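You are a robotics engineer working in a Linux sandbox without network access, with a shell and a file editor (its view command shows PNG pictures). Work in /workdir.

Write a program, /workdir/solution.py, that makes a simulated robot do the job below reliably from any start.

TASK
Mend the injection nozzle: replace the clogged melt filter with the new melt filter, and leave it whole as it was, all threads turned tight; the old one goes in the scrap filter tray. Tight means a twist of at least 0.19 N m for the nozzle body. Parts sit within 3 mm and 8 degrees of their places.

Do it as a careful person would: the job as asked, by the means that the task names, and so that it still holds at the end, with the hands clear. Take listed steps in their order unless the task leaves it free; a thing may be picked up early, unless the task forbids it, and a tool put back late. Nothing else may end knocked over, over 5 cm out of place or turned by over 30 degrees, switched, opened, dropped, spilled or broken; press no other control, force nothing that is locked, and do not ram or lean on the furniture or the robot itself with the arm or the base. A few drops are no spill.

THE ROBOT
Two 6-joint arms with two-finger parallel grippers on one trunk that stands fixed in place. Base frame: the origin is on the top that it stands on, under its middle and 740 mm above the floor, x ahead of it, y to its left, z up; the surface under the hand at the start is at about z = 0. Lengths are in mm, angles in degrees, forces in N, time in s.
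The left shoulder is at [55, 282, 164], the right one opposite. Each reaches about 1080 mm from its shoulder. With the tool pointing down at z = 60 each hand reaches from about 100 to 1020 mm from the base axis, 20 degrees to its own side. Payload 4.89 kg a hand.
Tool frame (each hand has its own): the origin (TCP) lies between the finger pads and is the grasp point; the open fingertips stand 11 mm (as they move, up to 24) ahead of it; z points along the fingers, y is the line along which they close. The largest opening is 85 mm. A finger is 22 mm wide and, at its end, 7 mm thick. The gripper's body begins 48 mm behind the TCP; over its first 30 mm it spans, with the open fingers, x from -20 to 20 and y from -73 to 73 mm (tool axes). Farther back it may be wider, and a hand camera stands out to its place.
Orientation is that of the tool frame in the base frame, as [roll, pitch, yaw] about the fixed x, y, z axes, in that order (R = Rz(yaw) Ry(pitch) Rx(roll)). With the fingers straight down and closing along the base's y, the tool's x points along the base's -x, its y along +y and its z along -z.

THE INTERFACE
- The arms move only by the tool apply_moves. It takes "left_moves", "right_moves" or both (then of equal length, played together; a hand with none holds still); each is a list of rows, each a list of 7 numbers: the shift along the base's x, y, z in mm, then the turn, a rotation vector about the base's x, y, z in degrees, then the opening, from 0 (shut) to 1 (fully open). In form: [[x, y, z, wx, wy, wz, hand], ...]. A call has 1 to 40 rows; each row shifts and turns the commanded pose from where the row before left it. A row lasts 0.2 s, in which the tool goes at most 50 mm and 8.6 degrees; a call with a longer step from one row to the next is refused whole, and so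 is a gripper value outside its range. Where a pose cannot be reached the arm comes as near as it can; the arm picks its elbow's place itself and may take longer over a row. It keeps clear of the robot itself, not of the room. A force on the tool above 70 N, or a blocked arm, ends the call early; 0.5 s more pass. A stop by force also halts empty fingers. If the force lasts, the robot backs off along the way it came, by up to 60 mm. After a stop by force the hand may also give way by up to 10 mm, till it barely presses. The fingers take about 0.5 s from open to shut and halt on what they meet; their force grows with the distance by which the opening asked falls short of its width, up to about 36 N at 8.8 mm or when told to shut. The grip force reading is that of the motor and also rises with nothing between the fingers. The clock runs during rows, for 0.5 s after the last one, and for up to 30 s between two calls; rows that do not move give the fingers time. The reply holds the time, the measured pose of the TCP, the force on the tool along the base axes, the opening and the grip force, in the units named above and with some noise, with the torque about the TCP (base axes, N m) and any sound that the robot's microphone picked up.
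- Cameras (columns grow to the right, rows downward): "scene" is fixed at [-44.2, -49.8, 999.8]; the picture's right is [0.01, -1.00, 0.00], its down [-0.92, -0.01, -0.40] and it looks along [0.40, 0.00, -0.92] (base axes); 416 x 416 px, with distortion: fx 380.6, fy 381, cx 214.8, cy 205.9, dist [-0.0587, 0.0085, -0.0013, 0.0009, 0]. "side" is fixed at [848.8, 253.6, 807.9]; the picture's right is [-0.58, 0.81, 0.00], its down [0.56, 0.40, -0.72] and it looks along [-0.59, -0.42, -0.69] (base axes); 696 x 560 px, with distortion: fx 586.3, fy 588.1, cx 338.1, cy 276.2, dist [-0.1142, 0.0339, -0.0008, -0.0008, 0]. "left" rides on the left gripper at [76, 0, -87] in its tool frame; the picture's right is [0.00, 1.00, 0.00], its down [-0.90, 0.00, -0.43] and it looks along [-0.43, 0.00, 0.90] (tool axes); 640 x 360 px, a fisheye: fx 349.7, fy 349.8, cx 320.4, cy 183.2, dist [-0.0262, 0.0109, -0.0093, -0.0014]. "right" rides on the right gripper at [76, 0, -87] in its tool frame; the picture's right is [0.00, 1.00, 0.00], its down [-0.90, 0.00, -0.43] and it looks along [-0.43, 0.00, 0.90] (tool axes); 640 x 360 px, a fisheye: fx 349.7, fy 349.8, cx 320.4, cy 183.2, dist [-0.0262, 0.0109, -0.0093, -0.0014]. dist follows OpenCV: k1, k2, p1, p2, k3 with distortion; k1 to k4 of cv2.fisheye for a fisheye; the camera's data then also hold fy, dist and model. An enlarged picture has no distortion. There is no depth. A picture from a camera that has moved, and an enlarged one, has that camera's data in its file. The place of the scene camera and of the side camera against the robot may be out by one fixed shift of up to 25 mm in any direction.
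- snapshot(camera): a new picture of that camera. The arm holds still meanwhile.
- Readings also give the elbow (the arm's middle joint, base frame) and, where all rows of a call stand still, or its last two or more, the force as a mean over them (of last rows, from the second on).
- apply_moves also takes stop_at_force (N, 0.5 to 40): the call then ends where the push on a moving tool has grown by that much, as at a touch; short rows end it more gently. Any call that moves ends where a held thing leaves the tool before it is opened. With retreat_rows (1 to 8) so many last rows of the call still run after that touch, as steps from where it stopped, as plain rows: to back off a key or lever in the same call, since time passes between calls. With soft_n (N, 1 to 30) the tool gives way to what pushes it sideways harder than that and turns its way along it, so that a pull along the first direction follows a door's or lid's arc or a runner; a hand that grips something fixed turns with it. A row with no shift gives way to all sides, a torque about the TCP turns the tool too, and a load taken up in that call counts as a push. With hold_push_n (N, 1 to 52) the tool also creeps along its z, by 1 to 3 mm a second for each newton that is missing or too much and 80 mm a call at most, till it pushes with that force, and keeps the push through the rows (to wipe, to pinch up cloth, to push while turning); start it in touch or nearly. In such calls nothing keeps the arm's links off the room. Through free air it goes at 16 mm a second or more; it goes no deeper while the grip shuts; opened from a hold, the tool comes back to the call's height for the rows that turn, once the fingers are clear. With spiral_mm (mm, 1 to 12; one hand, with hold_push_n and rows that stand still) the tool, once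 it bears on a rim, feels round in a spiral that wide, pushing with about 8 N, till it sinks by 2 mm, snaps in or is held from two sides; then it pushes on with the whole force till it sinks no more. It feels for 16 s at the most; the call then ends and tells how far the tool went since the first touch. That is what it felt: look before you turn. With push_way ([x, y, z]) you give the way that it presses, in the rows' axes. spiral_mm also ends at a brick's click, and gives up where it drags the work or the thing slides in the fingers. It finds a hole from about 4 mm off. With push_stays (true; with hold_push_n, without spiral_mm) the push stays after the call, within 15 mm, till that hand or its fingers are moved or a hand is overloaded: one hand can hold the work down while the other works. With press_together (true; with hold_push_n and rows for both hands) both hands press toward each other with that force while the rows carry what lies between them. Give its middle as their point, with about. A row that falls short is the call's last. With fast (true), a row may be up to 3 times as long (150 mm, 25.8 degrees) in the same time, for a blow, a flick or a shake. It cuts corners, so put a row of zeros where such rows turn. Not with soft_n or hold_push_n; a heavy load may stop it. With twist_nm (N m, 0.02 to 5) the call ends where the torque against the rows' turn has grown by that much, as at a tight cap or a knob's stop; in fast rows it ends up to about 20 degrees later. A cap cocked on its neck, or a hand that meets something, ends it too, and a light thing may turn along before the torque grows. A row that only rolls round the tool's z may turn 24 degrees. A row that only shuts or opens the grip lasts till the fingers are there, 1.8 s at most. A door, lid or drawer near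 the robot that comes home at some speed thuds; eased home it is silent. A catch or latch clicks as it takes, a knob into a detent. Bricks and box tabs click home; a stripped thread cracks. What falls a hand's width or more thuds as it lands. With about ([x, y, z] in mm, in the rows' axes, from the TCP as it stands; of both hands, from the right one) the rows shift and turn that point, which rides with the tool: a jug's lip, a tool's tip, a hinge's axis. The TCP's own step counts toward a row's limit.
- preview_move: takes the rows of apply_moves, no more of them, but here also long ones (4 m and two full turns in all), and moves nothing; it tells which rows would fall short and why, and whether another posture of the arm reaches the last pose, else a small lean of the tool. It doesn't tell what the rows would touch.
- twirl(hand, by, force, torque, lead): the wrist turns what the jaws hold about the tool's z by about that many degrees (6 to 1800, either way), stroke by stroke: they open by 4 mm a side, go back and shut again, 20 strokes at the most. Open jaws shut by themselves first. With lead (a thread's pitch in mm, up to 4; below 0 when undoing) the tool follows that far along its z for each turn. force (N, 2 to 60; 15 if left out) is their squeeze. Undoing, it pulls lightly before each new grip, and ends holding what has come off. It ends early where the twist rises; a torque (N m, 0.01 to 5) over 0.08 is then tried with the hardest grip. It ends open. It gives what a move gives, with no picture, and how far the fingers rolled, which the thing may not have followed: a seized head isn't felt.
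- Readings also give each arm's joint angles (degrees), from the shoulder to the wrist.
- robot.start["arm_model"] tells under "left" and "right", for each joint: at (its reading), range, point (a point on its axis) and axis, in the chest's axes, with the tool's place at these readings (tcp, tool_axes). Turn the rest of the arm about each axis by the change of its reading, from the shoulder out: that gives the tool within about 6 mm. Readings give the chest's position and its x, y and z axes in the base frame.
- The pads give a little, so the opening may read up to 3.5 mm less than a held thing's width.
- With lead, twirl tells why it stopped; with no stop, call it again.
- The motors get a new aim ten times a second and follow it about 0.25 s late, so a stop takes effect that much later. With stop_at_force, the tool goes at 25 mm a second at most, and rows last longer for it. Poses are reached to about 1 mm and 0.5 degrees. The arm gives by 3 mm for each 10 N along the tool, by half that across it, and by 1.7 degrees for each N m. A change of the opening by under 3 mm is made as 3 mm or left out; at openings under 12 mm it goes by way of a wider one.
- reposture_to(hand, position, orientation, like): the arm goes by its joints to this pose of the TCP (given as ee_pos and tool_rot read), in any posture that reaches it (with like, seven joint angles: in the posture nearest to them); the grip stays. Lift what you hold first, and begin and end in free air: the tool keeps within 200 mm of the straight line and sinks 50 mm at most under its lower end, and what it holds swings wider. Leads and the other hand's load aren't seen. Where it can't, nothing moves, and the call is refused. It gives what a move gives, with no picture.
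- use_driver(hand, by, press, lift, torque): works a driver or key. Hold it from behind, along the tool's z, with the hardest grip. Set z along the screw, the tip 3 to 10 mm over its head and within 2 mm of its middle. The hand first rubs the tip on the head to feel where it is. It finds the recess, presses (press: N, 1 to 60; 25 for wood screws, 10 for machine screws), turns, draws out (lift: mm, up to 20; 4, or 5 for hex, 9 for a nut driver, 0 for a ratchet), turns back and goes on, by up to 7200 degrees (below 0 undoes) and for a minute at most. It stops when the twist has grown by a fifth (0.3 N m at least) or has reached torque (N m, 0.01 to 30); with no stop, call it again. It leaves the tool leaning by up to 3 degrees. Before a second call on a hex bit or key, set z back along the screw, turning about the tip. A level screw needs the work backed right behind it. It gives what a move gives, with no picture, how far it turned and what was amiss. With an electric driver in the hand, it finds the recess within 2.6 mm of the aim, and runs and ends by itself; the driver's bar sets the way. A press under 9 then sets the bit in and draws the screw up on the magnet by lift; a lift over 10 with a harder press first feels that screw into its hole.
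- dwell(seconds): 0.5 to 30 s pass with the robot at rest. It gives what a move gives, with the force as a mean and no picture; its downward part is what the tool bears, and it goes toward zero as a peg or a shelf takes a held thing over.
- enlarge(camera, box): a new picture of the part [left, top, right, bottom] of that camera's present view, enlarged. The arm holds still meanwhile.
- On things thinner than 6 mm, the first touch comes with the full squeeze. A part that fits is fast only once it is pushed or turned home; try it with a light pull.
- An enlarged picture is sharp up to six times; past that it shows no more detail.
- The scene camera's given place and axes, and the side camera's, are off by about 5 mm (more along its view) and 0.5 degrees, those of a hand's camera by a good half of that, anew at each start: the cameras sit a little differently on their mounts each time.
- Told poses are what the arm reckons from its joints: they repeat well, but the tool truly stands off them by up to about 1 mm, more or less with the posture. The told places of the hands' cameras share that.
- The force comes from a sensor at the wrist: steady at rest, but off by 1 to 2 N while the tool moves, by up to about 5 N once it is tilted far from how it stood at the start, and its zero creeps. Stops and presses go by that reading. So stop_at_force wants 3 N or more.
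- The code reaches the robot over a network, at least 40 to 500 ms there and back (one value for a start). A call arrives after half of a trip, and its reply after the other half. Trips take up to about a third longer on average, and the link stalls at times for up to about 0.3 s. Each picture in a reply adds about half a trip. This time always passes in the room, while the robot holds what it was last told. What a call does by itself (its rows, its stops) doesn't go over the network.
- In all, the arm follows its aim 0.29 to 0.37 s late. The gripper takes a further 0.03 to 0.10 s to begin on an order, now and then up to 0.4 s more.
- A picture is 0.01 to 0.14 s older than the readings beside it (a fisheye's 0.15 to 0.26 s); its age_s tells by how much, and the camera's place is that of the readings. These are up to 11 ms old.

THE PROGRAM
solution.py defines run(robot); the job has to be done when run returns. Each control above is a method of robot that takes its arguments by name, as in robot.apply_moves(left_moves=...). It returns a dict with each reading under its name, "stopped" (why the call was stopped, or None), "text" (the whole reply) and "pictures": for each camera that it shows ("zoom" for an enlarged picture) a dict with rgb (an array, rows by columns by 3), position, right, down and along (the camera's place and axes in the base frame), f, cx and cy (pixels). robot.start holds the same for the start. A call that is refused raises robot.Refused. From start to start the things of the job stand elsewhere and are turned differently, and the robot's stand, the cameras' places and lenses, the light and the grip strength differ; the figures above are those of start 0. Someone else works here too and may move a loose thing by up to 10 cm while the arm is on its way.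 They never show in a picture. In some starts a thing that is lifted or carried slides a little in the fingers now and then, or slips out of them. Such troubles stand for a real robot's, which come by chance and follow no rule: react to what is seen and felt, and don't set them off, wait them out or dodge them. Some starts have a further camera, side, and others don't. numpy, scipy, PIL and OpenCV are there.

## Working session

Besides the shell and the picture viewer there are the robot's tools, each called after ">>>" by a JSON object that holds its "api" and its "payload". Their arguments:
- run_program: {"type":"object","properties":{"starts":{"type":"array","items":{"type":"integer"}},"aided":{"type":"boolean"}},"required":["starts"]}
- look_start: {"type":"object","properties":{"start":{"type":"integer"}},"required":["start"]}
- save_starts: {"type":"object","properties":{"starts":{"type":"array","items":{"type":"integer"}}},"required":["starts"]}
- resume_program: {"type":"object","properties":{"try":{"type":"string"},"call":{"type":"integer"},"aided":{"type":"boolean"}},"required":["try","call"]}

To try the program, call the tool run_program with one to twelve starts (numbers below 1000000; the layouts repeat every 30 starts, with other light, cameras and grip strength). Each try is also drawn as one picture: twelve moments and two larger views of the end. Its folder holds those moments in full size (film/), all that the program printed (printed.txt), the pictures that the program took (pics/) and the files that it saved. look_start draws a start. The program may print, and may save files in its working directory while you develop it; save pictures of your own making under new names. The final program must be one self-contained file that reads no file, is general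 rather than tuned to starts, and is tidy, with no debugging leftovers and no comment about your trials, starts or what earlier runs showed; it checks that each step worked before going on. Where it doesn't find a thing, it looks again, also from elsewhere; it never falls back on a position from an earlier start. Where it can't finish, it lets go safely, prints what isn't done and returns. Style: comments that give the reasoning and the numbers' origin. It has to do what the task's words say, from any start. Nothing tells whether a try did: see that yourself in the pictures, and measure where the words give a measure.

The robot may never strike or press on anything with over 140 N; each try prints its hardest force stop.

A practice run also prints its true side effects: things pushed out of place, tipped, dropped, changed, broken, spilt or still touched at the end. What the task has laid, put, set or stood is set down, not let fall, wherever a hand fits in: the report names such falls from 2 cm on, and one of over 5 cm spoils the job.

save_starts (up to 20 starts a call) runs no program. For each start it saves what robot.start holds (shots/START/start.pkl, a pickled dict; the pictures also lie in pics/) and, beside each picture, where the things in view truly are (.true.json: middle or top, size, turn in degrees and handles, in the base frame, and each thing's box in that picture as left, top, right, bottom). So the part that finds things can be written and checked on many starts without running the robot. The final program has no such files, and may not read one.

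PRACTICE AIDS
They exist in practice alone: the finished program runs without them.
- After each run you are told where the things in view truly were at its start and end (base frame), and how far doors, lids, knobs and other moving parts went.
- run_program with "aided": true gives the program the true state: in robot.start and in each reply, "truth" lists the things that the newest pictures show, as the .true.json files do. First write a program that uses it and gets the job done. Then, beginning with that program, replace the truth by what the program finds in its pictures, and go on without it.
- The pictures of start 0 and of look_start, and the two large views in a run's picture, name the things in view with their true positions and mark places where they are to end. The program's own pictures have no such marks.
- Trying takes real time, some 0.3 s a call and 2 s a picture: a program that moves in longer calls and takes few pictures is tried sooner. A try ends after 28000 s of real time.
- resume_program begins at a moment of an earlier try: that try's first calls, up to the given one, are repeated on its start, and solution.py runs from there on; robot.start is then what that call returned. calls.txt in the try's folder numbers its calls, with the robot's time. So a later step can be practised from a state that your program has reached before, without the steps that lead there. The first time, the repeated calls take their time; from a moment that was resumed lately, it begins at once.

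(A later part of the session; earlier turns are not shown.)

```bash
cd /workdir && cat src/e_cell.py src/f_look.py
```

```text
COMFORT = 12.0  # mm of clearance beyond which one way is as good as another
STUB_TOP = 58.0  # the threaded stub on the fixture, which the filter stands in
TRAY_FLOOR = 4.0
CARRY = 15.0  # a part crosses the table this low, so that it comes to little harm if it slips


class NoRoom(Failed):
    """No pose or way was found in which the arm clears everything."""


class Cell:
    """What stands where, and how the arms get about among it."""

    def __init__(self, robot):
        self.robot = robot
        self.hands = [Hand(robot, "left"), Hand(robot, "right")]  # the one that works at the fixture comes first
        # The palm is 48 mm behind the TCP and must clear the tip; the fingertips reach 24 mm ahead
        # and must clear the hexagon, the stub and the table. That fixes the grip heights.
        self.band = Part("heater band", BAND, width=43, radius=27, height=32, grip=26, seat=62)
        self.body = Part("nozzle body", BODY, width=35, radius=24, height=90, grip=63, seat=40)
        self.old = Part("clogged filter", FILTER, width=18, radius=9, height=46, grip=43, seat=42)
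        self.new = Part("new filter", FILTER, width=18, radius=9, height=46, grip=43, seat=42)
        self.parts = [self.band, self.body, self.old, self.new]
        self.plate = self.tray = self.leaflet = self.block = None  # each as (x, y, yaw)
        self.floor = 0.0  # the tool stays above this, which is raised while things are unaccounted for
        self.margin = 0.0  # added to the arms' distance from each other and from their limits

    def other(self, hand):
        return self.hands[hand is self.hands[0]]

    def mounted(self, part):
        return part.foot is not None and part.foot[2] > 35 and np.linalg.norm(part.foot[:2] - self.plate[:2]) < 5

    def stack_top(self):
        """Height of the highest thing on the fixture's axis."""
        return max([STUB_TOP] + [part.top[2] for part in self.parts if self.mounted(part)])

    def fittings(self):
        """The solids on or in which a part can come to rest: the fixture's plate and clamps, and the tray."""
        solids = [] if self.plate is None else [block(self.plate, 62, 42, 14), block(self.plate, 44, 22, 34)]
        return solids + [block((*placed([u, v, 0], self.tray)[:2], self.tray[2]), du, dv, 25)
                         for u, v, du, dv in ((62, 0, 3, 45), (-62, 0, 3, 45), (0, 42, 65, 3), (0, -42, 65, 3))
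                         if self.tray is not None]

    def obstacles(self, ignore=()):
        """The other known solids. To ignore "stack" is to ignore the stub and all that is on it."""
        solids = [post((0, 0), 55, 100), post((-35, 0), 45, 900)]  # the camera mast between the arms
        if self.plate is not None:
            solids += [post(self.plate, 28, 40)] + ([] if "stack" in ignore else [post(self.plate, 14, STUB_TOP)])
        if self.block is not None:
            solids += [block(self.block, 46, 21, 18)]
        if self.leaflet is not None:  # the sheet, and the prop behind it
            axes = turn("z", self.leaflet[2])
            solids += [Solid(placed(on_board([(210, 152)])[0], self.leaflet), (213, 5, 154), axes=axes @ turn("x", -30)),
                       Solid(placed([0, 45, 75], self.leaflet), (115, 55, 75), axes=axes)]
        return solids + [part.solid() for part in self.parts if part.foot is not None and part not in ignore
                         and not ("stack" in ignore and self.mounted(part))]

    def distance(self, points, ignore=()):
        """From each point to the nearest known solid."""
        return np.min([solid.distance(points) for solid in self.fittings() + self.obstacles(ignore)], 0)

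    def room(self, hand, poses, tool, ignore=(), waits=None, skim=COMFORT - 3):
        """Least clearance of an arm with its tool at each pose (rows), for each pose of the other arm (columns)."""
        centres, radii, slack = hand.body(poses, tool)
        # The table's height is known far better than anything on it, so at rest 3 mm over it is room enough.
        lowest = (centres[:, -len(tool):, 2] - tool[:, 3]).min(1) - self.floor + skim
        alone = np.min([slack - self.margin, lowest, (self.distance(centres, ignore) - radii).min(1)], 0)
        return np.minimum(np.minimum(alone[:, None], self.apart(hand, centres, radii, waits)), COMFORT)

    def apart(self, hand, centres, radii, waits=None):
        """Clearance between the arms; the controller wants about 35 mm more than these balls show."""
        other = self.other(hand)
        others, other_radii, _ = other.body(np.array(waits or [other.pose] + other.rests()), gripper_balls(85))
        return np.column_stack([ball_gap(centres, radii, balls, other_radii) for balls in others]) - 35 - self.margin

    def choose(self, hand, options, tool, ignore=()):
        """Of options, each a row of poses, the first with room to spare or else the roomiest."""
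        options = hand.unwound(options) if len(options) else np.zeros((0, 1, 5))
        best, most = None, -1.0
        for some in np.array_split(options, options[..., 0].size // 500 + 1):
            if len(some) and most < COMFORT - 1:
                room = self.room(hand, some.reshape(-1, 5), tool, ignore)
                room = room.reshape(*some.shape[:2], -1).min(1).max(1)
                if room.max() > most + 1:
                    best, most = some[np.argmax(room > room.max() - 0.5)], room.max()
        if best is None:
            raise NoRoom("there is no room for the %s arm" % hand.side)
        return best

    def routes(self, hand, goal):
        """Ways to a pose, the shortest (with a load, the lowest) first; then detours drawn at random."""
        def cost(route):
            route = np.array(route)
            weights = 1 + (route[1:, 2] + route[:-1, 2]) / 40 if hand.grip else 1
            return (np.linalg.norm(np.diff(route, axis=0)[:, :3], axis=1) * weights).sum()

        start = hand.pose
        ends = [(at_height(start, max(rise, start[2])), at_height(goal, max(fall, goal[2])))
                for rise, fall in itertools.product((0, 80, 120, 170, 220, 300, 360), repeat=2)]
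        plain = []
        for a, b in ends:  # up, across or round the shoulder, and down
            middle = (a + b) / 2
            out = np.array([a, middle, b])[:, :2] - hand.shoulder[:2]
            radii = np.linalg.norm(out, axis=1)
            middle[:2] += out[1] * ((radii[0] + radii[2]) / (2 * radii[1]) - 1)
            plain += [(start, a, b, goal), (start, a, middle, b, goal)]
        for share in np.linspace(0.1, 0.9, 9) if hand.grip else []:  # level, with one step up or down
            step = start + share * (goal - start)
            plain.append((start, at_height(step, start[2]), at_height(step, goal[2]), goal))
        yield from sorted({np.round(route, 1).tobytes(): route for route in plain}.values(), key=cost)
        chance = np.random.default_rng(0)
        for size in np.linspace(0.2, 1, 300):
            a, b = ends[chance.integers(len(ends))]
            via = [a + share * (b - a) + size * chance.normal(0, (90, 90, 70, 50, 15)) for share in (0.3, 0.7)]
            yield start, a, *via, b, goal

    def travel(self, hand, goal, then=(), make_way=True):
        """Go to a pose by a clear way. The other arm makes way for that, and for the poses that then follow."""
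        other = self.other(hand)
        waits = [other.pose] + (other.rests() if make_way else [])
        tool = hand.tool()
        later = self.apart(hand, *hand.body(np.array([goal, *then]), tool)[:2], waits).min(0)
        need = np.minimum(self.room(hand, np.array([hand.pose, goal]), tool, (), waits, 0).min(0), later).max() - 1
        most = -np.inf
        for tries, route in enumerate(self.routes(hand, goal)):
            room = np.minimum(self.room(hand, sampled(route, 12), tool, (), waits, 0).min(0), later)
            if room.max() > most + 0.5:
                most, way, wait = room.max(), route[1:], np.argmax(room > room.max() - 0.5)
            if most >= need or (tries > 110 and most > 4):
                break
        log("travel", hand.side, goal, "room", most, "need", need, "tries", tries, "wait", wait)
        if most < min(need, 0) or need < -15:
            raise NoRoom("there is no clear way for the %s arm" % hand.side)
        if wait:
            try:
                self.travel(other, waits[wait], make_way=False)
            except NoRoom:  # this arm is in the way of that, so it steps aside first
                self.travel(hand, hand.rests()[0], make_way=False)
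                self.travel(other, waits[wait], make_way=False)
                return self.travel(hand, goal, then, make_way=False)
        if not hand.can_follow([*way, *then[:1]]):
            self.margin += 8
            raise NoRoom("the %s arm cannot go the way that was planned" % hand.side)
        stopped = hand.follow(way, 25 if hand.grip else 40)
        self.check_load(hand)
        if stopped or np.abs(hand.pose - goal).max() > 6:
            raise Failed("the %s arm did not get where it was sent (%s)" % (hand.side, stopped or "it fell short"))

    @staticmethod
    def check_load(hand):
        if hand.grip and abs(hand.width - hand.grip.width) > 6:
            raise Failed("the %s left the fingers" % hand.grip.part.name)


class Looking(Cell):
    """Finding the things and measuring where they are."""

    def survey(self):
        """Find everything from high up, and calibrate the working hand's camera on the fixture."""
        self.floor = 280.0  # the leaflet, not yet found, stands 265 mm high
        for first in self.table_views():
            self.plate, score = find_pattern([first], PLATE, (550, 0), 540, np.arange(0, 180, 20))
            if score > 0.45:
                break
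        else:
            raise Failed("the fixture is not in sight")
        rough = self.plate[:2]
        tray, score = find_pattern([first], TRAY, rough, 450, np.arange(0, 180, 30), 20)
        middle = (rough + tray[:2]) / 2 if score > 0.45 else rough
        self.hands.sort(key=lambda hand: np.linalg.norm(middle + (0, 80) - hand.shoulder[:2]))
        hand = self.hands[0]

        self.overview, close = [], []
        for _ in self.circle(300):
            self.overview.append(hand.glance())
            if not close:
                self.plate, score = find_pattern(self.overview, PLATE, rough, 70, np.arange(0, 180, 10), 8)
                if score < 0.45:
                    raise Failed("the fixture is not where it seemed to be")
            close.append(self.fixture_view())
        first.origin[:2] += self.plate[:2] - rough  # a fixed camera may be out by 25 mm
        wide = self.overview + [first]
        leaflet, score = find_pattern(wide, LEAFLET, self.plate, 420, np.arange(0, 360, 10), 20)
        log("leaflet", leaflet, score)
        self.leaflet = leaflet if score > 0.45 else None
        for part in (self.band, self.body, self.old):
            part.stand(self.plate, part.seat)
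        self.floor = 100.0  # only low things are left to find

        close += [self.fixture_view() for _ in self.circle(195)]
        hand.trim, self.plate, misfit = fit_camera(close, self.plate, self.body.top[2])
        log("calibrated", hand.side, hand.trim, self.plate, misfit)
        if misfit > 0.8:
            raise Failed("the views of the fixture do not agree")
        for part in (self.band, self.body, self.old):
            part.stand(self.plate, part.seat)
        for view in self.overview:
            view.retrim(hand.trim)
        if self.leaflet is not None:
            self.leaflet, _ = find_pattern(wide, LEAFLET, leaflet, 20, leaflet[2] + span(6, 3), 10)
        self.band.yaw, score = terminal_yaw(close, self.band.foot)
        log("terminal", self.band.yaw, score)
        if score < 0.25:
            self.find_terminal()
        found, score = find_pattern(self.overview, BLOCK, self.plate, 340, np.arange(0, 180, 20), 10)
        self.block = found if score > 0.6 else None
        self.find_tray(self.overview, self.plate, 450)
        self.search(self.new, self.plate, 340, self.overview)

    def table_views(self):
        """Views of the whole table: those of the start, then fresh ones from the raised hands and past them."""
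        pictures = self.robot.start["pictures"]
        yield from (View(pictures[name]) for name in ("scene", "side") if name in pictures)
        for hand in self.hands:
            ahead, _, aside, _ = hand.rests()
            for pose in (ahead, ahead + (0, 0, 0, 160, 0), aside):
                self.travel(hand, pose)
                yield hand.glance()
        yield View(self.robot.snapshot(camera="scene")["pictures"]["scene"])

    def circle(self, z):
        """Take the working hand to three poses over the fixture, a third of a turn apart."""
        hand = self.hands[0]
        back = hand.shoulder[:2] - self.plate[:2]
        spots = [(*(self.plate[:2] + back / np.linalg.norm(back) * d), z) for d in (0, 25, 50, 80)]
        sense = 1 if hand.pose[3] < hand.heading(hand.pose) else -1
        options = [[(*spot, hand.heading(spot) + sense * yaw, 0) for yaw in (-120, 0, 120)] for spot in spots]
        for pose in self.choose(hand, options, hand.tool()):
            self.travel(hand, pose)
            yield pose

    def fixture_view(self):
        return self.hands[0].close_up(placed(np.vstack([SCREWS, 130 * UP]), self.plate), 18)

    def look_at(self, point, distances, swing=0):
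        """Bring a hand to face a point from one of these distances, and return that hand."""
        for hand in self.hands:
            options = np.concatenate([backed(hand.facing(point, [tilt], swing), distance)
                                      for tilt in TILTS for distance in distances])
            try:
                self.travel(hand, self.choose(hand, options[:, None], hand.tool())[0])
                return hand
            except NoRoom:
                continue
        raise NoRoom("neither hand can look at (%.0f, %.0f)" % (point[0], point[1]))

    def lookouts(self, centre):
        """Fresh pictures from over a place, twice, and then from a ring round it."""
        for aside in [(0, 0, 0)] * 2 + [turn("z", a) @ (200, 0, 0) for a in range(0, 360, 60)]:
            try:
                yield [self.look_at(np.add((centre[0], centre[1], 0), aside), (220, 300), swing=150).glance()]
            except NoRoom:
                continue

    def find_tray(self, views, centre, reach):
        for views in itertools.chain([views], self.lookouts(centre)):
            tray, score = find_pattern(views, TRAY, centre, reach, np.arange(0, 180, 30), 20)
            log("tray", tray, score)
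            if score > 0.45:
                self.tray = tray
                return
        raise Failed("the scrap tray is not in sight")

    def find_terminal(self):
        """Go round the band until its terminal shows."""
        band = self.band
        for _ in range(4):
            hand = self.look_at(band.top, (110, 170, 240), swing=110)
            band.yaw, score = terminal_yaw([hand.close_up([band.foot, band.top], 35)], band.foot)
            log("terminal", band.yaw, score)
            if score > 0.3:
                return
        raise Failed("the band's terminal is not in sight")

    def candidates(self, part, views, centre, reach):
        """Likely middles of a part, standing or lying, in wide views; the best first."""
        spots = grid(centre[0] + span(reach, 3), centre[1] + span(reach, 3), [part.width / 2])
        busy = np.zeros(len(spots), bool)
        for view in views:
            for solid in self.obstacles():
                view.hide(solid.balls(10), 7)
            # The table is plain, so only spots with edges near them need be tried.
            edges = cv2.blur(np.linalg.norm(view.edges(1), axis=2) * view.clear, (25, 25))
            near = view.read(edges, view.pixels(spots.reshape(int(len(spots) ** 0.5), -1, 3))).ravel()
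            busy |= near > 1.3 * np.median(edges[view.clear > 0])
        found = []
        for height, slants in ((part.height / 2, [(0, 90)]), (part.width / 2, grid(np.arange(0, 360, 15), [0]))):
            middles = at_height(spots[busy], height)
            for _ in range(3):  # what would be inside a thing may be on top of it
                middles[self.distance(middles - (0, 0, height - 3)) < 0, 2] += 6
            middles = middles[self.distance(middles) > 0.3 * part.width]
            poses = np.array([(*middle, *slant) for middle in middles for slant in slants])
            if len(poses):
                scores = part.scores(views, poses, 1.2)
                found.append(np.column_stack([poses, (scores.mean(0) + scores.max(0)) / 2]))
        found = np.vstack(found + [np.zeros((0, 6))])
        return [pose for pose in peaks(found, found[:, 5], 3, 30) if pose[5] > 0.1] if len(found) else []

    def search(self, part, centre, reach, views=None):
        """Find a part that may be anywhere within reach of a place, and see how it rests."""
        self.floor, part.foot, tried = 100.0, None, []
        for views in itertools.chain([views] if views else [], self.lookouts(centre)):
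            for pose in self.candidates(part, views, centre, reach):
                log("candidate", pose)
                if sum(np.linalg.norm(pose[:3] - middle) < 10 for middle in tried) > 1:
                    continue
                tried.append(pose[:3])
                if self.inspect(part, pose[:3]):
                    self.floor = 0.0
                    return self.find_terminal() if part is self.band and not part.lying else None
            reach += 30
        raise Failed("the %s is not in sight" % part.name)

    def inspect(self, part, middle):
        """Look at a place from two sides, and note the part's pose if it is there."""
        try:
            views = [self.look_at(middle, (140, 190, 260), swing).close_up([middle], part.height / 2 + 30)
                     for swing in (0, 150)]
        except NoRoom:
            return False
        pose, score = part.fit(views, middle)
        log("found", part.name, pose, score)
        if score > 0.3:
            part.foot, part.axis = part.feet_and_axes(pose)
            if not part.lying:  # it stands on the table, unless it is clearly on something else
                part.stand(pose, pose[2] - part.height / 2 if self.distance(part.foot, [part]) < 0 else 0)
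        return score > 0.3

    def measure(self, hand, part):
        """Look closely where a part should be; if it is there, correct its place and yaw."""
        mounted = self.mounted(part)
        reach = 5 if mounted else 10
        view = hand.close_up([part.foot, part.top], part.radius + reach + 4)
        foot, score = (part.side_on if part.lying else part.upright).find(view, part.foot, part.axis, reach)
        log("measured", part.name, foot, score, "off", foot - part.foot, "sight", (foot - view.origin)[:2] / (view.origin - part.top)[2])
        if score < 0.3:
            return False
        if not mounted:
            part.foot = foot
        if part is self.band and not part.lying:
            yaw, score = terminal_yaw([view], foot)
            log("terminal", yaw, score, "was", part.yaw)
            part.yaw = yaw if score > 0.3 else part.yaw
        if part is self.body and not part.lying:
            yaw, score = hexagon_yaw(view, foot)
            log("hexagon", yaw, score, "was", part.yaw % 60)
            part.yaw += wrap(yaw - part.yaw, 60) if score > 0.3 else 0
        return True
```

```bash
cd /workdir && cat src/g_job.py src/z_dev.py
```

```text
class Handling(Looking):
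    """Picking the parts up and putting them down."""

    def grasps(self, hand, part, tilts=TILTS):
        return hand.facing(part.foot + part.grip * UP, tilts)

    def fetch(self, part, plans, hands=None):
        """Pick a part up. plans(hand) gives options, each a grasp and the poses that must be possible after it."""
        for _ in range(3):
            for hand in [] if part.lying else hands or self.hands[:1]:
                try:
                    return self.pick(hand, part, plans)
                except NoRoom:
                    continue
            self.ferry(part)
        raise NoRoom("the %s cannot be taken as it has to be" % part.name)

    def ferry(self, part):
        """Move a part, by whichever hand and grasp will do, to stand on a free spot near the fixture."""
        for hand in self.hands:
            try:
                self.pick(hand, part, lambda hand: self.grasps(hand, part)[:, None])
            except NoRoom:
                continue
            self.lift(hand)
            return self.park(hand)
        raise NoRoom("neither hand reaches the %s" % part.name)

    def pick(self, hand, part, plans):
        """Look at a part from just over it, go down round it and shut the fingers; returns the hand."""
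        opening = part.width + 20
        for _ in range(5):
            options = np.array(plans(hand))
            if not len(options):
                raise NoRoom("the %s cannot be taken where it has to go" % part.name)
            top = self.stack_top() if self.mounted(part) else part.top[2]
            lifted = options[:, :1] + (0, 0, max(top + 15 - part.foot[2], CARRY) if self.mounted(part) else CARRY, 0, 0)
            options = np.concatenate([options, lifted, backed(options[:, :1], top - options[:, :1, 2] + 70)], 1)
            grasp, *later, above = self.choose(hand, options, gripper_balls(opening), [part, "stack"])
            hand.jaws(opening)
            self.travel(hand, above, then=[grasp, *later])
            foot, yaw = part.foot, part.yaw
            if not self.measure(hand, part):
                self.search(part, foot, 140, [hand.glance()])
                continue
            if np.linalg.norm(part.foot - foot) > 5 or abs(wrap(part.yaw - yaw)) > 12 and part is self.band:
                continue
            grasp[:3] += part.foot - foot
            if not (hand.follow([backed(grasp, top - grasp[2] + 32)], 10, still=0)
                    or hand.follow([grasp], 5, stop_at_force=8)) and self.shut_on(hand, part, grasp):
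                return hand
            hand.jaws(opening)
            hand.follow([above], 10)
        raise Failed("the %s cannot be picked up" % part.name)

    def shut_on(self, hand, part, grasp):
        hand.settle(grasp)
        hand.jaws(0)
        log("took", part.name, hand.width, hand.pose - grasp, hand.force)
        if abs(hand.width - part.width) > 2.5:
            return False
        hand.grip, part.foot = Grip(part, hand.pose, hand.width), None
        return True

    def let_go(self, hand, xy, z, margin=20):
        """Open in two steps, since a sudden opening can flick a light part."""
        part = hand.grip.part
        part.stand(xy, z)
        part.yaw, hand.grip = hand.pose[3] + hand.grip.yaw, None
        hand.jaws(hand.width + 5, part.width + margin)
        return part

    def release(self, hand, xy, z):
        """Let go, draw back along the fingers and see that the part stands where it was left."""
        part = self.let_go(hand, xy, z)
        top = self.stack_top() if self.mounted(part) else part.top[2]
        hand.follow([backed(hand.pose, top - hand.pose[2] + 70)], 15)
        if not self.measure(hand, part):
            self.search(part, xy, 140, [hand.glance()])
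            raise Failed("the %s did not stay where it was put" % part.name)

    def lift(self, hand):
        """Draw the held part straight up, until it is clear of the fixture or the tray."""
        foot = hand.grip.foot(hand.pose)
        under = np.linalg.norm(foot[:2] - self.plate[:2]) < 5
        height = max(self.stack_top() + COMFORT + 2 if under else CARRY, foot[2] + 15)
        stopped = hand.follow([hand.pose + (0, 0, height - foot[2], 0, 0)], 5, still=0, stop_at_force=30)
        log("lifted", hand.grip.part.name, hand.force, hand.width, stopped)
        self.check_load(hand)
        if stopped:
            raise Failed("the %s is caught as it rises" % hand.grip.part.name)

    def lower(self, hand, z, force):
        """Go down until the held part bears on something; returns how far its foot then is over height z."""
        def over():
            return hand.grip.foot(hand.pose)[2] - z

        stopped = over() > 12 and hand.follow([hand.pose - (0, 0, over() - 8, 0, 0)], 5, 0, stop_at_force=force + 1)
        stopped = stopped or hand.follow([hand.pose - (0, 0, over() + 7, 0, 0)], 1.5, 0, stop_at_force=force)
        log("lowered", hand.grip.part.name, over(), hand.pose, hand.force, hand.width, bool(stopped))
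        self.check_load(hand)
        if not stopped:
            raise Failed("the %s found no footing" % hand.grip.part.name)
        return over()

    def set_down(self, hand, z):
        if self.lower(hand, z, 4) > 12:
            raise Failed("something is in the way under the %s" % hand.grip.part.name)
        self.release(hand, hand.grip.foot(hand.pose), z)

    def free_spots(self):
        """Bare table near the fixture where the working hand has room to pick a part up, the best first."""
        hand = self.hands[0]
        spots = grid(self.plate[0] + span(300, 15), self.plate[1] + span(300, 15), [0])
        disc = np.array([turn("z", a) @ (r, 0, 0) for a in range(0, 360, 30) for r in (15, 35, 55)], np.float32)
        table = np.max([shown([view], "table", spots[:, None] + disc) for view in self.overview], 0)
        spots = spots[np.sort(table, 1)[:, 1] > 0.5]
        gap = self.distance(spots + 10 * UP)
        others = [self.plate[:2]] + [part.foot[:2] for part in self.parts if part.foot is not None]
        apart = np.linalg.norm(spots[:, None, :2] - np.array(others), axis=2)
        # 125 mm keeps the camera, which stands out 107 mm, off the other parts at any yaw.
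        cost = apart[:, 0] + 5 * np.maximum(125 - apart.min(1), 0) + 5 * np.maximum(55 - gap, 0)
        order = np.argsort(cost)[:150]
        poses = np.array([(x, y, 40, hand.heading((x, y)) + yaw, 0) for x, y, _ in spots[order]
                          for yaw in range(-135, 136, 45)]).reshape(-1, 5)
        if not len(poses):
            raise NoRoom("there is no free spot on the table")
        cramped = (self.room(hand, poses, gripper_balls(63)) < COMFORT - 1).reshape(len(order), -1).mean(1)
        return spots[order[np.argsort(cost[order] + 150 * cramped + 1000 * (cramped == 1))]]

    def park(self, hand):
        """Stand the held part on a free spot of the table."""
        grip = hand.grip
        options = [[grip.pose(spot, z, yaw) for z in (1, CARRY, 80)] for some in np.array_split(self.free_spots(), 15)
                   for turns in (slice(0, 7), slice(7, None)) for spot in some for yaw in hand.yaws(spot)[turns]]
        down, above, _ = self.choose(hand, options, hand.tool())
        log("parking", grip.part.name, down)
        self.travel(hand, above, then=[down])
        self.set_down(hand, 0)

    def mount(self, hand, yaws, z):
        """Carry the held part over the fixture, at one of some yaws, and lower it until its foot is at height z."""
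        grip, top = hand.grip, self.stack_top()
        options = [[grip.pose(self.plate, height, yaw) for height in (top + COMFORT + 2, top + 5, z)] for yaw in yaws]
        above, near, down = self.choose(hand, options, hand.tool(), ["stack"])
        self.travel(hand, above, then=[down])
        hand.follow([near], 10, stop_at_force=6)
        hand.settle(near)
        over = self.lower(hand, z, 6)
        for spiral in (3, 5):
            if over > 2.5:  # on a rim, unless the part has slid in the fingers
                hand.send([], still=10, hold_push_n=10, spiral_mm=spiral, push_way=[0, 0, -1])
                self.check_load(hand)
                over = grip.foot(hand.pose)[2] - z
                log("spiral", over, hand.pose - down, hand.force)
        if over > 7:
            raise Failed("the %s does not go home" % grip.part.name)
        self.release(hand, self.plate, z)

    def recover(self):
        """After a step has failed: put down what is held, or find what was dropped."""
        for hand in self.hands:
            if hand.grip:
                part, foot = hand.grip.part, hand.grip.foot(hand.pose)
                if abs(hand.width - hand.grip.width) <= 6:
                    self.lift(hand)
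                    self.park(hand)
                else:
                    hand.grip = None
                    hand.follow([at_height(hand.pose, max(hand.pose[2], 170))], 15)
                    hand.jaws(85)
                    self.search(part, foot, 200)


PITCH = 2.0  # mm a turn
THREAD_START = 46.0  # height of the body's foot where the thread takes: three turns over its seat
TIGHT = 0.19  # N m


class Job(Handling):
    """The steps. Each begins from wherever its part is, so that it can be tried again."""

    def at_fixture(self, part, z, yaw):
        return np.array([*self.plate[:2], z + part.grip, yaw, 0.0])

    def band_grasps(self):
        """Yaws at which the fingers miss the terminal; first those at which the camera sees it."""
        return [self.band.yaw + side + more for side in (180, 0) for more in (0, 20, -20, 40, -40)]

    def take_off_band(self):
        band = self.band
        if self.mounted(band):
            hand = self.fetch(band, lambda hand: [[self.at_fixture(band, band.foot[2], yaw)] for yaw in self.band_grasps()])
            self.lift(hand)
            self.park(hand)

    def stroke(self):
        """The lowest and highest yaw between which the hand can turn the body."""
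        hand, body = self.hands[0], self.body
        options = [[self.at_fixture(body, body.seat, hand.heading(self.plate) + yaw) for yaw in np.linspace(a, a + size, 21)]
                   for size in (300, 240, 180, 120, 60) for a in np.arange(-150, 151 - size, 30)]
        poses = self.choose(hand, options, gripper_balls(body.width + 20), ["stack"])
        return poses[0, 3], poses[-1, 3]

    def take_body(self, yaw, yaws):
        """Grip the body on its thread, with the other arm clear of a stroke over these yaws."""
        body = self.body
        hand = self.pick(self.hands[0], body, lambda hand: [[self.at_fixture(body, body.foot[2], y) for y in (yaw, *yaws)]])
        return hand

    def regrip(self, hand, yaw, z):
        """Let the body go, turn the wrist back and take it again."""
        body = self.let_go(hand, self.plate, z, margin=12)
        hand.roll(yaw - hand.pose[3], 0, 23)
        grasp = self.at_fixture(body, z, yaw)
        hand.follow([grasp], 10)
        if not self.shut_on(hand, body, grasp):
            raise Failed("the nozzle body cannot be gripped again")

    def take_off_body(self):
        body = self.body
        if not self.mounted(body):
            return
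        low, high = self.stroke()
        z = body.foot[2]
        hand = self.take_body(low, np.linspace(low, high, 7))
        self.body_home = self.body_home if self.body_home is not None else body.yaw
        left = (THREAD_START - z) / PITCH * 360 + 40
        for _ in range(40):
            if left > 5:
                if hand.pose[3] > high - 5:
                    self.regrip(hand, low, z)
                before = hand.pose[3]
                stopped = hand.roll(min(high - before, left), PITCH, 15, still=1)
                log("undo", left, hand.pose, hand.force, hand.torque, stopped)
                left -= hand.pose[3] - before
                z = min(z + PITCH * (hand.pose[3] - before) / 360, THREAD_START)
            elif hand.follow([hand.pose + (0, 0, 6, 0, 0)], 1.5, 0, stop_at_force=14):  # 5 N of that is its weight
                self.check_load(hand)
                hand.follow([self.at_fixture(body, z, hand.pose[3])], 5)
                left = 120
            else:
                self.lift(hand)
                return self.park(hand)
        self.let_go(hand, self.plate, z)
        raise Failed("the nozzle body does not come off its thread")

    def tray_places(self, hand, tilt):
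        """Poses that stand the old filter in the tray, in its middle if that can be reached."""
        spots = placed([(u, v, TRAY_FLOOR + self.old.grip) for u in (0, 20, -20, 35, -35) for v in (0, 15, -15)], self.tray)
        poses = np.concatenate([hand.facing(spot, [tilt]) for spot in spots])
        return np.stack([poses, poses + (0, 0, 45, 0, 0)], 1)

    def onward_plans(self, hand, part, places):
        """Options for a filter, which may be turned on the way but must keep its tilt in the hand."""
        options = []
        for tilt in TILTS:
            try:
                place = self.choose(hand, places(hand, tilt), gripper_balls(part.width + 20), [part, "stack"])
            except NoRoom:
                continue
            options += [[grasp, *place] for grasp in self.grasps(hand, part, [tilt])]
        return options

    def scrap_old_filter(self):
        old = self.old
        hand = self.fetch(old, lambda hand: self.onward_plans(hand, old, self.tray_places), self.hands)
        self.lift(hand)
        for _ in range(3):
            down, above = self.choose(hand, self.tray_places(hand, hand.grip.tilt), hand.tool())
            self.travel(hand, above, then=[down])
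            view = hand.glance()
            tray, score = find_pattern([view], TRAY, self.tray, 140, np.arange(0, 180, 30), 20)
            there = pattern_score([view], TRAY, self.tray[None])[0]
            log("tray", tray, score, "known", self.tray, there)
            if there > max(0.3, score - 0.2):
                return self.set_down(hand, TRAY_FLOOR)
            self.find_tray([view], self.tray, 140)
        raise Failed("the scrap tray does not stay put")

    def fit_new_filter(self):
        new = self.new

        def places(hand, tilt):
            poses = hand.facing((*self.plate[:2], new.seat + new.grip), [tilt])
            return np.stack([poses, poses + (0, 0, 30, 0, 0)], 1)

        if not self.mounted(new):
            hand = self.fetch(new, lambda hand: self.onward_plans(hand, new, places))
            self.lift(hand)
            self.mount(hand, hand.yaws(self.plate), new.seat)

    def put_back(self, part, yaws, home, z):
        """Take a part at one of yaws() and mount it turned as it was at home."""
        hand = self.fetch(part, lambda hand: [[(*part.foot[:2], part.foot[2] + part.grip, yaw, 0),
                                               self.at_fixture(part, z, yaw + home - part.yaw)] for yaw in yaws(hand)])
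        self.lift(hand)
        self.mount(hand, [home - hand.grip.yaw], z)

    def screw_on_body(self):
        body = self.body
        if not self.mounted(body):
            # The thread takes wherever the body is set on, and ends whole turns later at the same yaw.
            self.put_back(body, lambda hand: hand.yaws(body.foot), self.body_home, THREAD_START)
        low, high = self.stroke()
        z = body.foot[2]
        hand = self.take_body(high, np.linspace(low, high, 7))
        zero, slow, twist = hand.torque[2], 0, 0.0
        for _ in range(60):
            if hand.pose[3] < low + 8:
                self.regrip(hand, high, z)
            before = hand.pose[3]
            if slow:
                hand.roll(-5, PITCH, 2, still=3)
                twist = hand.torque[2] - zero
                slow = slow + 1 if twist > 0.05 or slow < 4 else 0
            else:
                slow = int(bool(hand.roll(low - before, PITCH, 12, still=2, twist_nm=0.12, soft_n=3)))
            z += PITCH * (hand.pose[3] - before) / 360
            log("do up", slow, (THREAD_START - z) * 180, hand.pose, hand.force, hand.torque, twist)
            if twist > 0.3 or slow > 15:
                break
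        held = hand.torque[2]
        self.release(hand, self.plate, body.seat)
        log("tight", held - hand.torque[2])
        if held - hand.torque[2] < TIGHT + 0.02:
            raise Failed("the nozzle body is not tight")

    def slide_on_band(self):
        band = self.band
        if not self.mounted(band):
            self.put_back(band, lambda hand: self.band_grasps(), self.band_home, band.seat)
        log("band yaw", band.yaw, self.band_home)

    def stand_clear(self):
        for hand in self.hands:
            if hand.pose[2] < 250:
                self.travel(hand, hand.unwound(hand.rests()[0]))

    def persist(self, step):
        for tries_left in range(4, -1, -1):
            try:
                self.recover()
                return step()
            except Failed as why:
                log("FAILED", step.__name__, str(why))
                if not tries_left:
                    raise

    def work(self):
        self.survey()
        self.band_home, self.body_home = self.band.yaw, None
        self.body.yaw = self.band.yaw
        for step in (self.take_off_band, self.take_off_body, self.scrap_old_filter, self.fit_new_filter,
                     self.screw_on_body, self.slide_on_band, self.stand_clear):
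            self.persist(step)


def run(robot):
    try:
        Job(robot).work()
    except (Failed, robot.Refused) as why:
        print("Not done:", why)


# ---- development logging
import pickle, time as _time, traceback
np.set_printoptions(precision=1, suppress=True, linewidth=200)
LOG = []
class Spy:
    def __init__(s, robot):
        s._r = robot; s.start = robot.start; s.Refused = robot.Refused; s.n = 0; s.truth = {}; s.t = 0; s.last = None
        s.take(robot.start)
    def take(s, r):
        t = r.get('truth')
        if isinstance(t, dict): t = t.get('things', t)
        if t:
            s.fresh = {x['name']: x for x in t}
            s.truth.update(s.fresh)
        s.t = r.get('time', s.t)
    def __getattr__(s, name):
        f = getattr(s._r, name)
        def call(**kw):
            s.n += 1
            r = f(**kw); s.take(r)
            extra = [l for l in r['text'].split('\n') if l and not l.startswith(('left_', 'right_', 'chest', 'time', 'right joints', 'left joints', 'stopped in', 'every row'))]
            if name not in ('snapshot', 'enlarge'):
                s.last = r
                if extra: print('   #%d' % s.n, name, [e[:200] for e in extra], file=FULL)
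                if r.get('stopped') and 'was asked' not in r['stopped'] and 'amount asked' not in r['stopped']: print('   #%d' % s.n, 'STOP', r['stopped'][:130], file=FULL)
            else:
                h = [h for h in JOB.hands if h.side == kw['camera']]; h = h[0] if h else JOB.hands[0]
                LOG.append(dict(n=s.n, name=name, trim=h.trim.copy(), side=h.side, pose=h.pose.copy(), axes=h.axes.copy(), width=h.width, load=h.grip and h.grip.part.name, truth=dict(s.truth), plate=JOB.plate, tray=JOB.tray, leaflet=JOB.leaflet, block=JOB.block, parts={p.name: (p.foot, p.axis, p.yaw) for p in JOB.parts}, by=[f.name for f in traceback.extract_stack()[-7:-1]]))
            return r
        return call
NAMES = {'heater band': 'heater band', 'nozzle body': 'nozzle body', 'new filter': 'new melt filter', 'clogged filter': 'clogged melt filter', 'leaflet': 'nozzle leaflet', 'tray': 'scrap', 'terminal': 'heater band', 'hexagon': 'nozzle body'}
def log(*what):
    sp = SPY
    txt = ' '.join('%.2f' % w if isinstance(w, (float, np.floating)) else str(np.round(w, 2) if isinstance(w, np.ndarray) else w)[:90] for w in what)
    for w in what[:2]:
        if isinstance(w, str) and w in NAMES and what[0] in ('measured', 'leaflet', 'tray', 'terminal', 'hexagon', 'found') and NAMES[w] in sp.truth:
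            t = sp.truth[NAMES[w]]; txt += '   TRUE%s %s yaw %s tilt %s' % ('' if NAMES[w] in sp.fresh else '(old)', t.get('centre', t.get('top')), t.get('yaw'), t.get('tilt'))
    print('#%d t=%.0f %s' % (sp.n, sp.t, txt), file=FULL); FULL.flush()
    if what[0] == 'FAILED': print('#%d' % sp.n, txt)
_init = Job.__init__
def _init2(self, robot):
    global JOB
    _init(self, robot); JOB = self
Job.__init__ = _init2
_run = run
def run(robot):
    global FULL, SPY
    FULL = open('log.txt', 'w'); LOG.clear()
    t0 = _time.time(); SPY = Spy(robot)
    try:
        _run(SPY)
    except Exception:
        traceback.print_exc(); traceback.print_exc(file=FULL)
    print('END calls %d t=%.0f real %.0f' % (SPY.n, SPY.t, _time.time() - t0), file=FULL); FULL.close()
    pickle.dump(LOG, open('log.pkl', 'wb'))
```

```bash
cd /workdir && cat dl.py t8.py fake.py fakeall.py edit.py dv.py mont.py; ls runs; ls runs/014_start13; ls runs/014_start13/pics | head -80
```

```text
import pickle,glob,json,cv2,numpy as np
exec(''.join(open(f'/workdir/src/{f}.py').read() for f in ('a_base','b_flat','c_round','d_arm','e_cell','f_look','g_job')))
from dv import load,mont
np.set_printoptions(precision=2,suppress=True,linewidth=200)
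def log(*a): pass
NAMES = {'heater band': 'heater band', 'nozzle body': 'nozzle body', 'new filter': 'new melt filter', 'clogged filter': 'clogged melt filter'}
def entries(run):
    L=pickle.load(open(run+'/log.pkl','rb'))
    if isinstance(L,dict): L=L['pics']
    F=[f for f in sorted(glob.glob(run+'/pics/*.png'),key=lambda f:int(f.split('/')[-1].split('_')[0])) if '/000_' not in f]
    F=F[-len(L):]
    for e,f in zip(L,F): e['file']=f; e['run']=run
    return L
def view(e,trim=None):
    v=View(load(e['file']),e['trim'] if trim is None else trim)
    b=gripper_balls(e['width'])[:18]; v.hide(e['pose'][:3]+b[:,:3]@e['axes'].T,1.25*b[:,3])
    return v
def gam(v): return (255*(v.rgb[:,:,::-1]/255.)**.65).astype(np.uint8).copy()
class R0:
    start=pickle.load(open('/workdir/shots/0/start.pkl','rb'))
def cell(e):
    j=Job(R0); j.plate,j.tray,j.leaflet,j.block=e['plate'],e['tray'],e['leaflet'],e.get('block')
    for p in j.parts: p.foot,p.axis,p.yaw=e['parts'][p.name]
    return j
from dl import *
import time
for run in sorted(glob.glob('runs/014*')):
    E=entries(run)
    e=[e for e in E if e['trim'].any()][0]
    V=[view(x,e['trim']) for x in E if x['name']=='snapshot'][:3]
    j=cell(e); j.block=B=find_pattern(V,BLOCK,j.plate,340,np.arange(0,180,20),10)[0]; j.new.foot=None
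    t=time.time(); C=j.candidates(j.new,V,j.plate,340)
    print(run[5:],e['truth']['new melt filter']['centre'],'%.1fs'%(time.time()-t),*C)
    for e in E:
        if e['name']=='snapshot' and 'lookouts' in e['by'] and e['n']>90 and e['n']<170:
            j=cell(e); j.block=B; p=[p for p in j.parts if p.foot is None][0]
            t=time.time(); T=e['truth'][NAMES[p.name]]; C=j.candidates(p,[view(e)],np.add(T['centre'],(60,-50,0)),200)
            print('     #',e['n'],T['centre'],T['yaw'],'%.1fs'%(time.time()-t),*C)
"""Planner test: kinematic fake robot, vision replaced by the truth."""
import sys,pickle,time,numpy as np
from dv import things
src=''.join(open(f'/workdir/src/{f}.py').read() for f in ('a_base','b_flat','c_round','d_arm','e_cell','f_look','g_job'))
exec(src)
np.set_printoptions(precision=0,suppress=True,linewidth=200)
OUT=[]
def log(*a): OUT.append(a)
class Fake:
    class Refused(Exception): pass
    def __init__(s,n):
        s.start=pickle.load(open(f'/workdir/shots/{n}/start.pkl','rb')); s.r={k:v for k,v in s.start.items() if k!='pictures'}; s.r['stopped']=None; s.rows=0; s.calls=0
    def apply_moves(s,**kw):
        side='left' if 'left_moves' in kw else 'right'; s.calls+=1
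        p=np.array(s.r[side+'_ee_pos'],float); R=Rotation.from_euler('xyz',s.r[side+'_tool_rot'],degrees=True)
        for row in kw[side+'_moves']:
            assert np.linalg.norm(row[:3])<=50 and (np.linalg.norm(row[3:6])<=8.6 or (abs(row[5])<=24 and row[3]==row[4]==0)),row
            p+=row[:3]; R=Rotation.from_rotvec(row[3:6],degrees=True)*R; s.rows+=1
        s.r[side+'_ee_pos']=p; s.r[side+'_tool_rot']=R.as_euler('xyz',degrees=True)
        s.r[side+'_width']=row[6]*85 if row[6]>0 else s.next_width
        s.r[side+'_wrist_torque']=[0,0,0.4 if row[6]==0 and 'twist_nm' not in kw and len(kw[side+'_moves'])==6 else 0]
        s.r['stopped']='twist' if 'twist_nm' in kw else None
        return dict(s.r)
    def preview_move(s,**kw): return {'text':'ok'}
class TableView:
    pass
class J(Job):
    def __init__(s,robot,T,moved):
        super().__init__(robot); s.T=T; s.moved=moved
    def survey(s):
        T=s.T; s.floor=280
        s.plate=np.array([*T['nozzle body']['centre'][:2],T['nozzle body']['yaw']],float)
        tray=np.array([*T['scrap']['top'][:2],T['scrap']['yaw']],float); tray[:2]+=s.moved[2:]
        middle=(s.plate[:2]+tray[:2])/2
        s.hands.sort(key=lambda hand: np.linalg.norm(middle + (0, 80) - hand.shoulder[:2]))
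        list(s.circle(300)); L=T['nozzle leaflet']
        s.leaflet=np.array([*L['centre'][:2],L['yaw']],float); s.leaflet=np.array([*placed([0,7,0],s.leaflet)[:2],L['yaw']])
        for part in (s.band,s.body,s.old): part.stand(s.plate,part.seat)
        s.floor=100; list(s.circle(195)); s.tray=tray; s.band.yaw=T['heater band']['yaw']-90
        s.new.stand(np.add(T['new melt filter']['centre'][:2],s.moved[:2]),0)
        s.look_at(s.new.top,(90,150,240)); s.floor=0; s.overview=[None]
        global JOB; JOB=s
        s.block=np.array([*(s.plate[:2]+((-10,-200) if s.plate[0]<500 else (10,200))),90])
    def measure(s,hand,part): return True
    def shut_on(s,hand,part,grasp):
        s.robot.next_width=part.width; log('grasp',hand.side,part.name,grasp); return super().shut_on(hand,part,grasp)
    def lower(s,hand,z,force):
        hand.follow([hand.pose-(0,0,hand.grip.foot(hand.pose)[2]-z,0,0)],5); log('place',hand.side,hand.grip.part.name,hand.pose); return 0
def shown(views,material,points):
    p=points.astype(float)+5*UP
    return (JOB.distance(p)>0)*(p[...,0]<1100)*1.0
Hand.glance=lambda s:None
def find_pattern(v,p,c,*a): return c,1
def pattern_score(*a): return [1]
def one(n,moved=np.zeros(4),verbose=False):
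    OUT.clear(); r=Fake(n); j=J(r,things(n),moved); t=time.time(); res='ok'
    try: j.work()
    except Failed as e: res='FAIL '+str(e)
    tr=[o for o in OUT if o[0]=='travel']
    print(n,moved if moved.any() else '',res,j.hands[0].side,'rows',r.rows,'cpu %.0f'%(time.time()-t),'min room %.0f'%min(o[4] for o in tr),'max tries',max(o[8] for o in tr),'waits',sum(o[10]>0 for o in tr),
          'tilts',[int(round(o[3][4])) for o in OUT if o[0]=='place'],[o[1:] for o in OUT if o[0]=='FAILED'][:3],flush=True)
    if verbose:
        for o in OUT:
            if o[0] not in('undo','do up','took','lifted'): print('   ',*[('%.0f'%x if isinstance(x,float) else x) for x in o])
if __name__=='__main__':
    for n in (map(int,sys.argv[1:]) if len(sys.argv)>1 else range(30)): one(n,verbose=len(sys.argv)>1)
import sys
sys.argv,args=sys.argv[:1],sys.argv[1:]
import fake
for n in range(int(args[0]),30,2): fake.one(n)
def sub(p,pairs):
    s=open(p).read()
    for a,b in pairs:
        assert s.count(a)==1,(p,s.count(a),a)
        s=s.replace(a,b)
    open(p,'w').write(s)
def between(p,a,b,new):
    s=open(p).read(); i=s.index(a); j=s.index(b,i) if b else len(s)
    open(p,'w').write(s[:i]+new+s[j:])
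import json,cv2,numpy as np,glob,pickle
from lib0 import proj
from mont import mont
from scipy.optimize import least_squares
from scipy.spatial.transform import Rotation as Rot
def load(f):
    c=json.load(open(f.replace('.png','.json')))
    for k in ('position','right','down','along'): c[k]=np.array(c[k],float)
    c['rgb']=cv2.imread(f)[:,:,::-1].copy(); return c
def rectify(c,o,ex,ey,w,h,s=1):
    u,v=np.meshgrid((np.arange(int(w*s))+.5)/s,(np.arange(int(h*s))+.5)/s)
    P=np.array(o)+u[...,None]*np.array(ex)+v[...,None]*np.array(ey)
    q=proj(c,P.reshape(-1,3)).reshape(*u.shape,2).astype(np.float32)
    return cv2.remap(c['rgb'],q[...,0],q[...,1],cv2.INTER_CUBIC)
def things(s):
    th={}
    for f in glob.glob(f'/workdir/shots/{s}/pics/*.true.json'):
        for t in json.load(open(f))['things']: th[t['name']]=t
    return th
import sys,cv2,numpy as np
def mont(files,out,cols=4,w=None,labels=None):
    ims=[cv2.imread(f) if isinstance(f,str) else f for f in files]
    if w: ims=[cv2.resize(i,(w,int(i.shape[0]*w/i.shape[1])),interpolation=cv2.INTER_AREA if w<i.shape[1] else cv2.INTER_CUBIC) for i in ims]
    H=max(i.shape[0] for i in ims);W=max(i.shape[1] for i in ims)
    rows=(len(ims)+cols-1)//cols
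    M=np.zeros((rows*H,cols*W,3),np.uint8)
    for k,i in enumerate(ims):
        i=i.copy()
        lab=labels[k] if labels else (files[k][-28:] if isinstance(files[k],str) else str(k))
        cv2.putText(i,str(lab),(3,14),0,0.45,(0,255,255),1)
        M[k//cols*H:k//cols*H+i.shape[0],k%cols*W:k%cols*W+i.shape[1]]=i
    cv2.imwrite(out,M)
if __name__=='__main__':
    mont(sys.argv[4:],sys.argv[1],int(sys.argv[2]),int(sys.argv[3]) or None)
003_start0
004_start0
005_start0
006_start0
007_start0
008_start0
009_start0
010_start0
011_start0
012_start13
012_start14
012_start18
012_start25
013_start14
014_start0
014_start13
014_start18
014_start25
014_start29
014_start5
calls.txt
film
film.png
log.pkl
log.txt
pics
printed.txt
solution.py
000_left.json
000_left.png
000_right.json
000_right.png
000_scene.json
000_scene.png
000_side.json
000_side.png
004_left.json
004_left.png
005_zoom.json
005_zoom.png
009_left.json
009_left.png
010_zoom.json
010_zoom.png
014_left.json
014_left.png
015_zoom.json
015_zoom.png
019_zoom.json
019_zoom.png
023_zoom.json
023_zoom.png
027_zoom.json
027_zoom.png
031_zoom.json
031_zoom.png
036_zoom.json
036_zoom.png
052_zoom.json
052_zoom.png
058_zoom.json
058_zoom.png
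096_zoom.json
096_zoom.png
100_zoom.json
100_zoom.png
110_left.json
110_left.png
116_zoom.json
116_zoom.png
120_zoom.json
120_zoom.png
137_zoom.json
137_zoom.png
141_zoom.json
141_zoom.png
154_left.json
154_left.png
157_zoom.json
157_zoom.png
160_zoom.json
160_zoom.png
164_left.json
164_left.png
167_zoom.json
167_zoom.png
170_zoom.json
170_zoom.png
173_left.json
173_left.png
177_zoom.json
177_zoom.png
180_zoom.json
180_zoom.png
184_left.json
184_left.png
187_zoom.json
187_zoom.png
190_zoom.json
190_zoom.png
193_left.json
193_left.png
197_zoom.json
197_zoom.png
200_zoom.json
200_zoom.png
203_left.json
203_left.png
```

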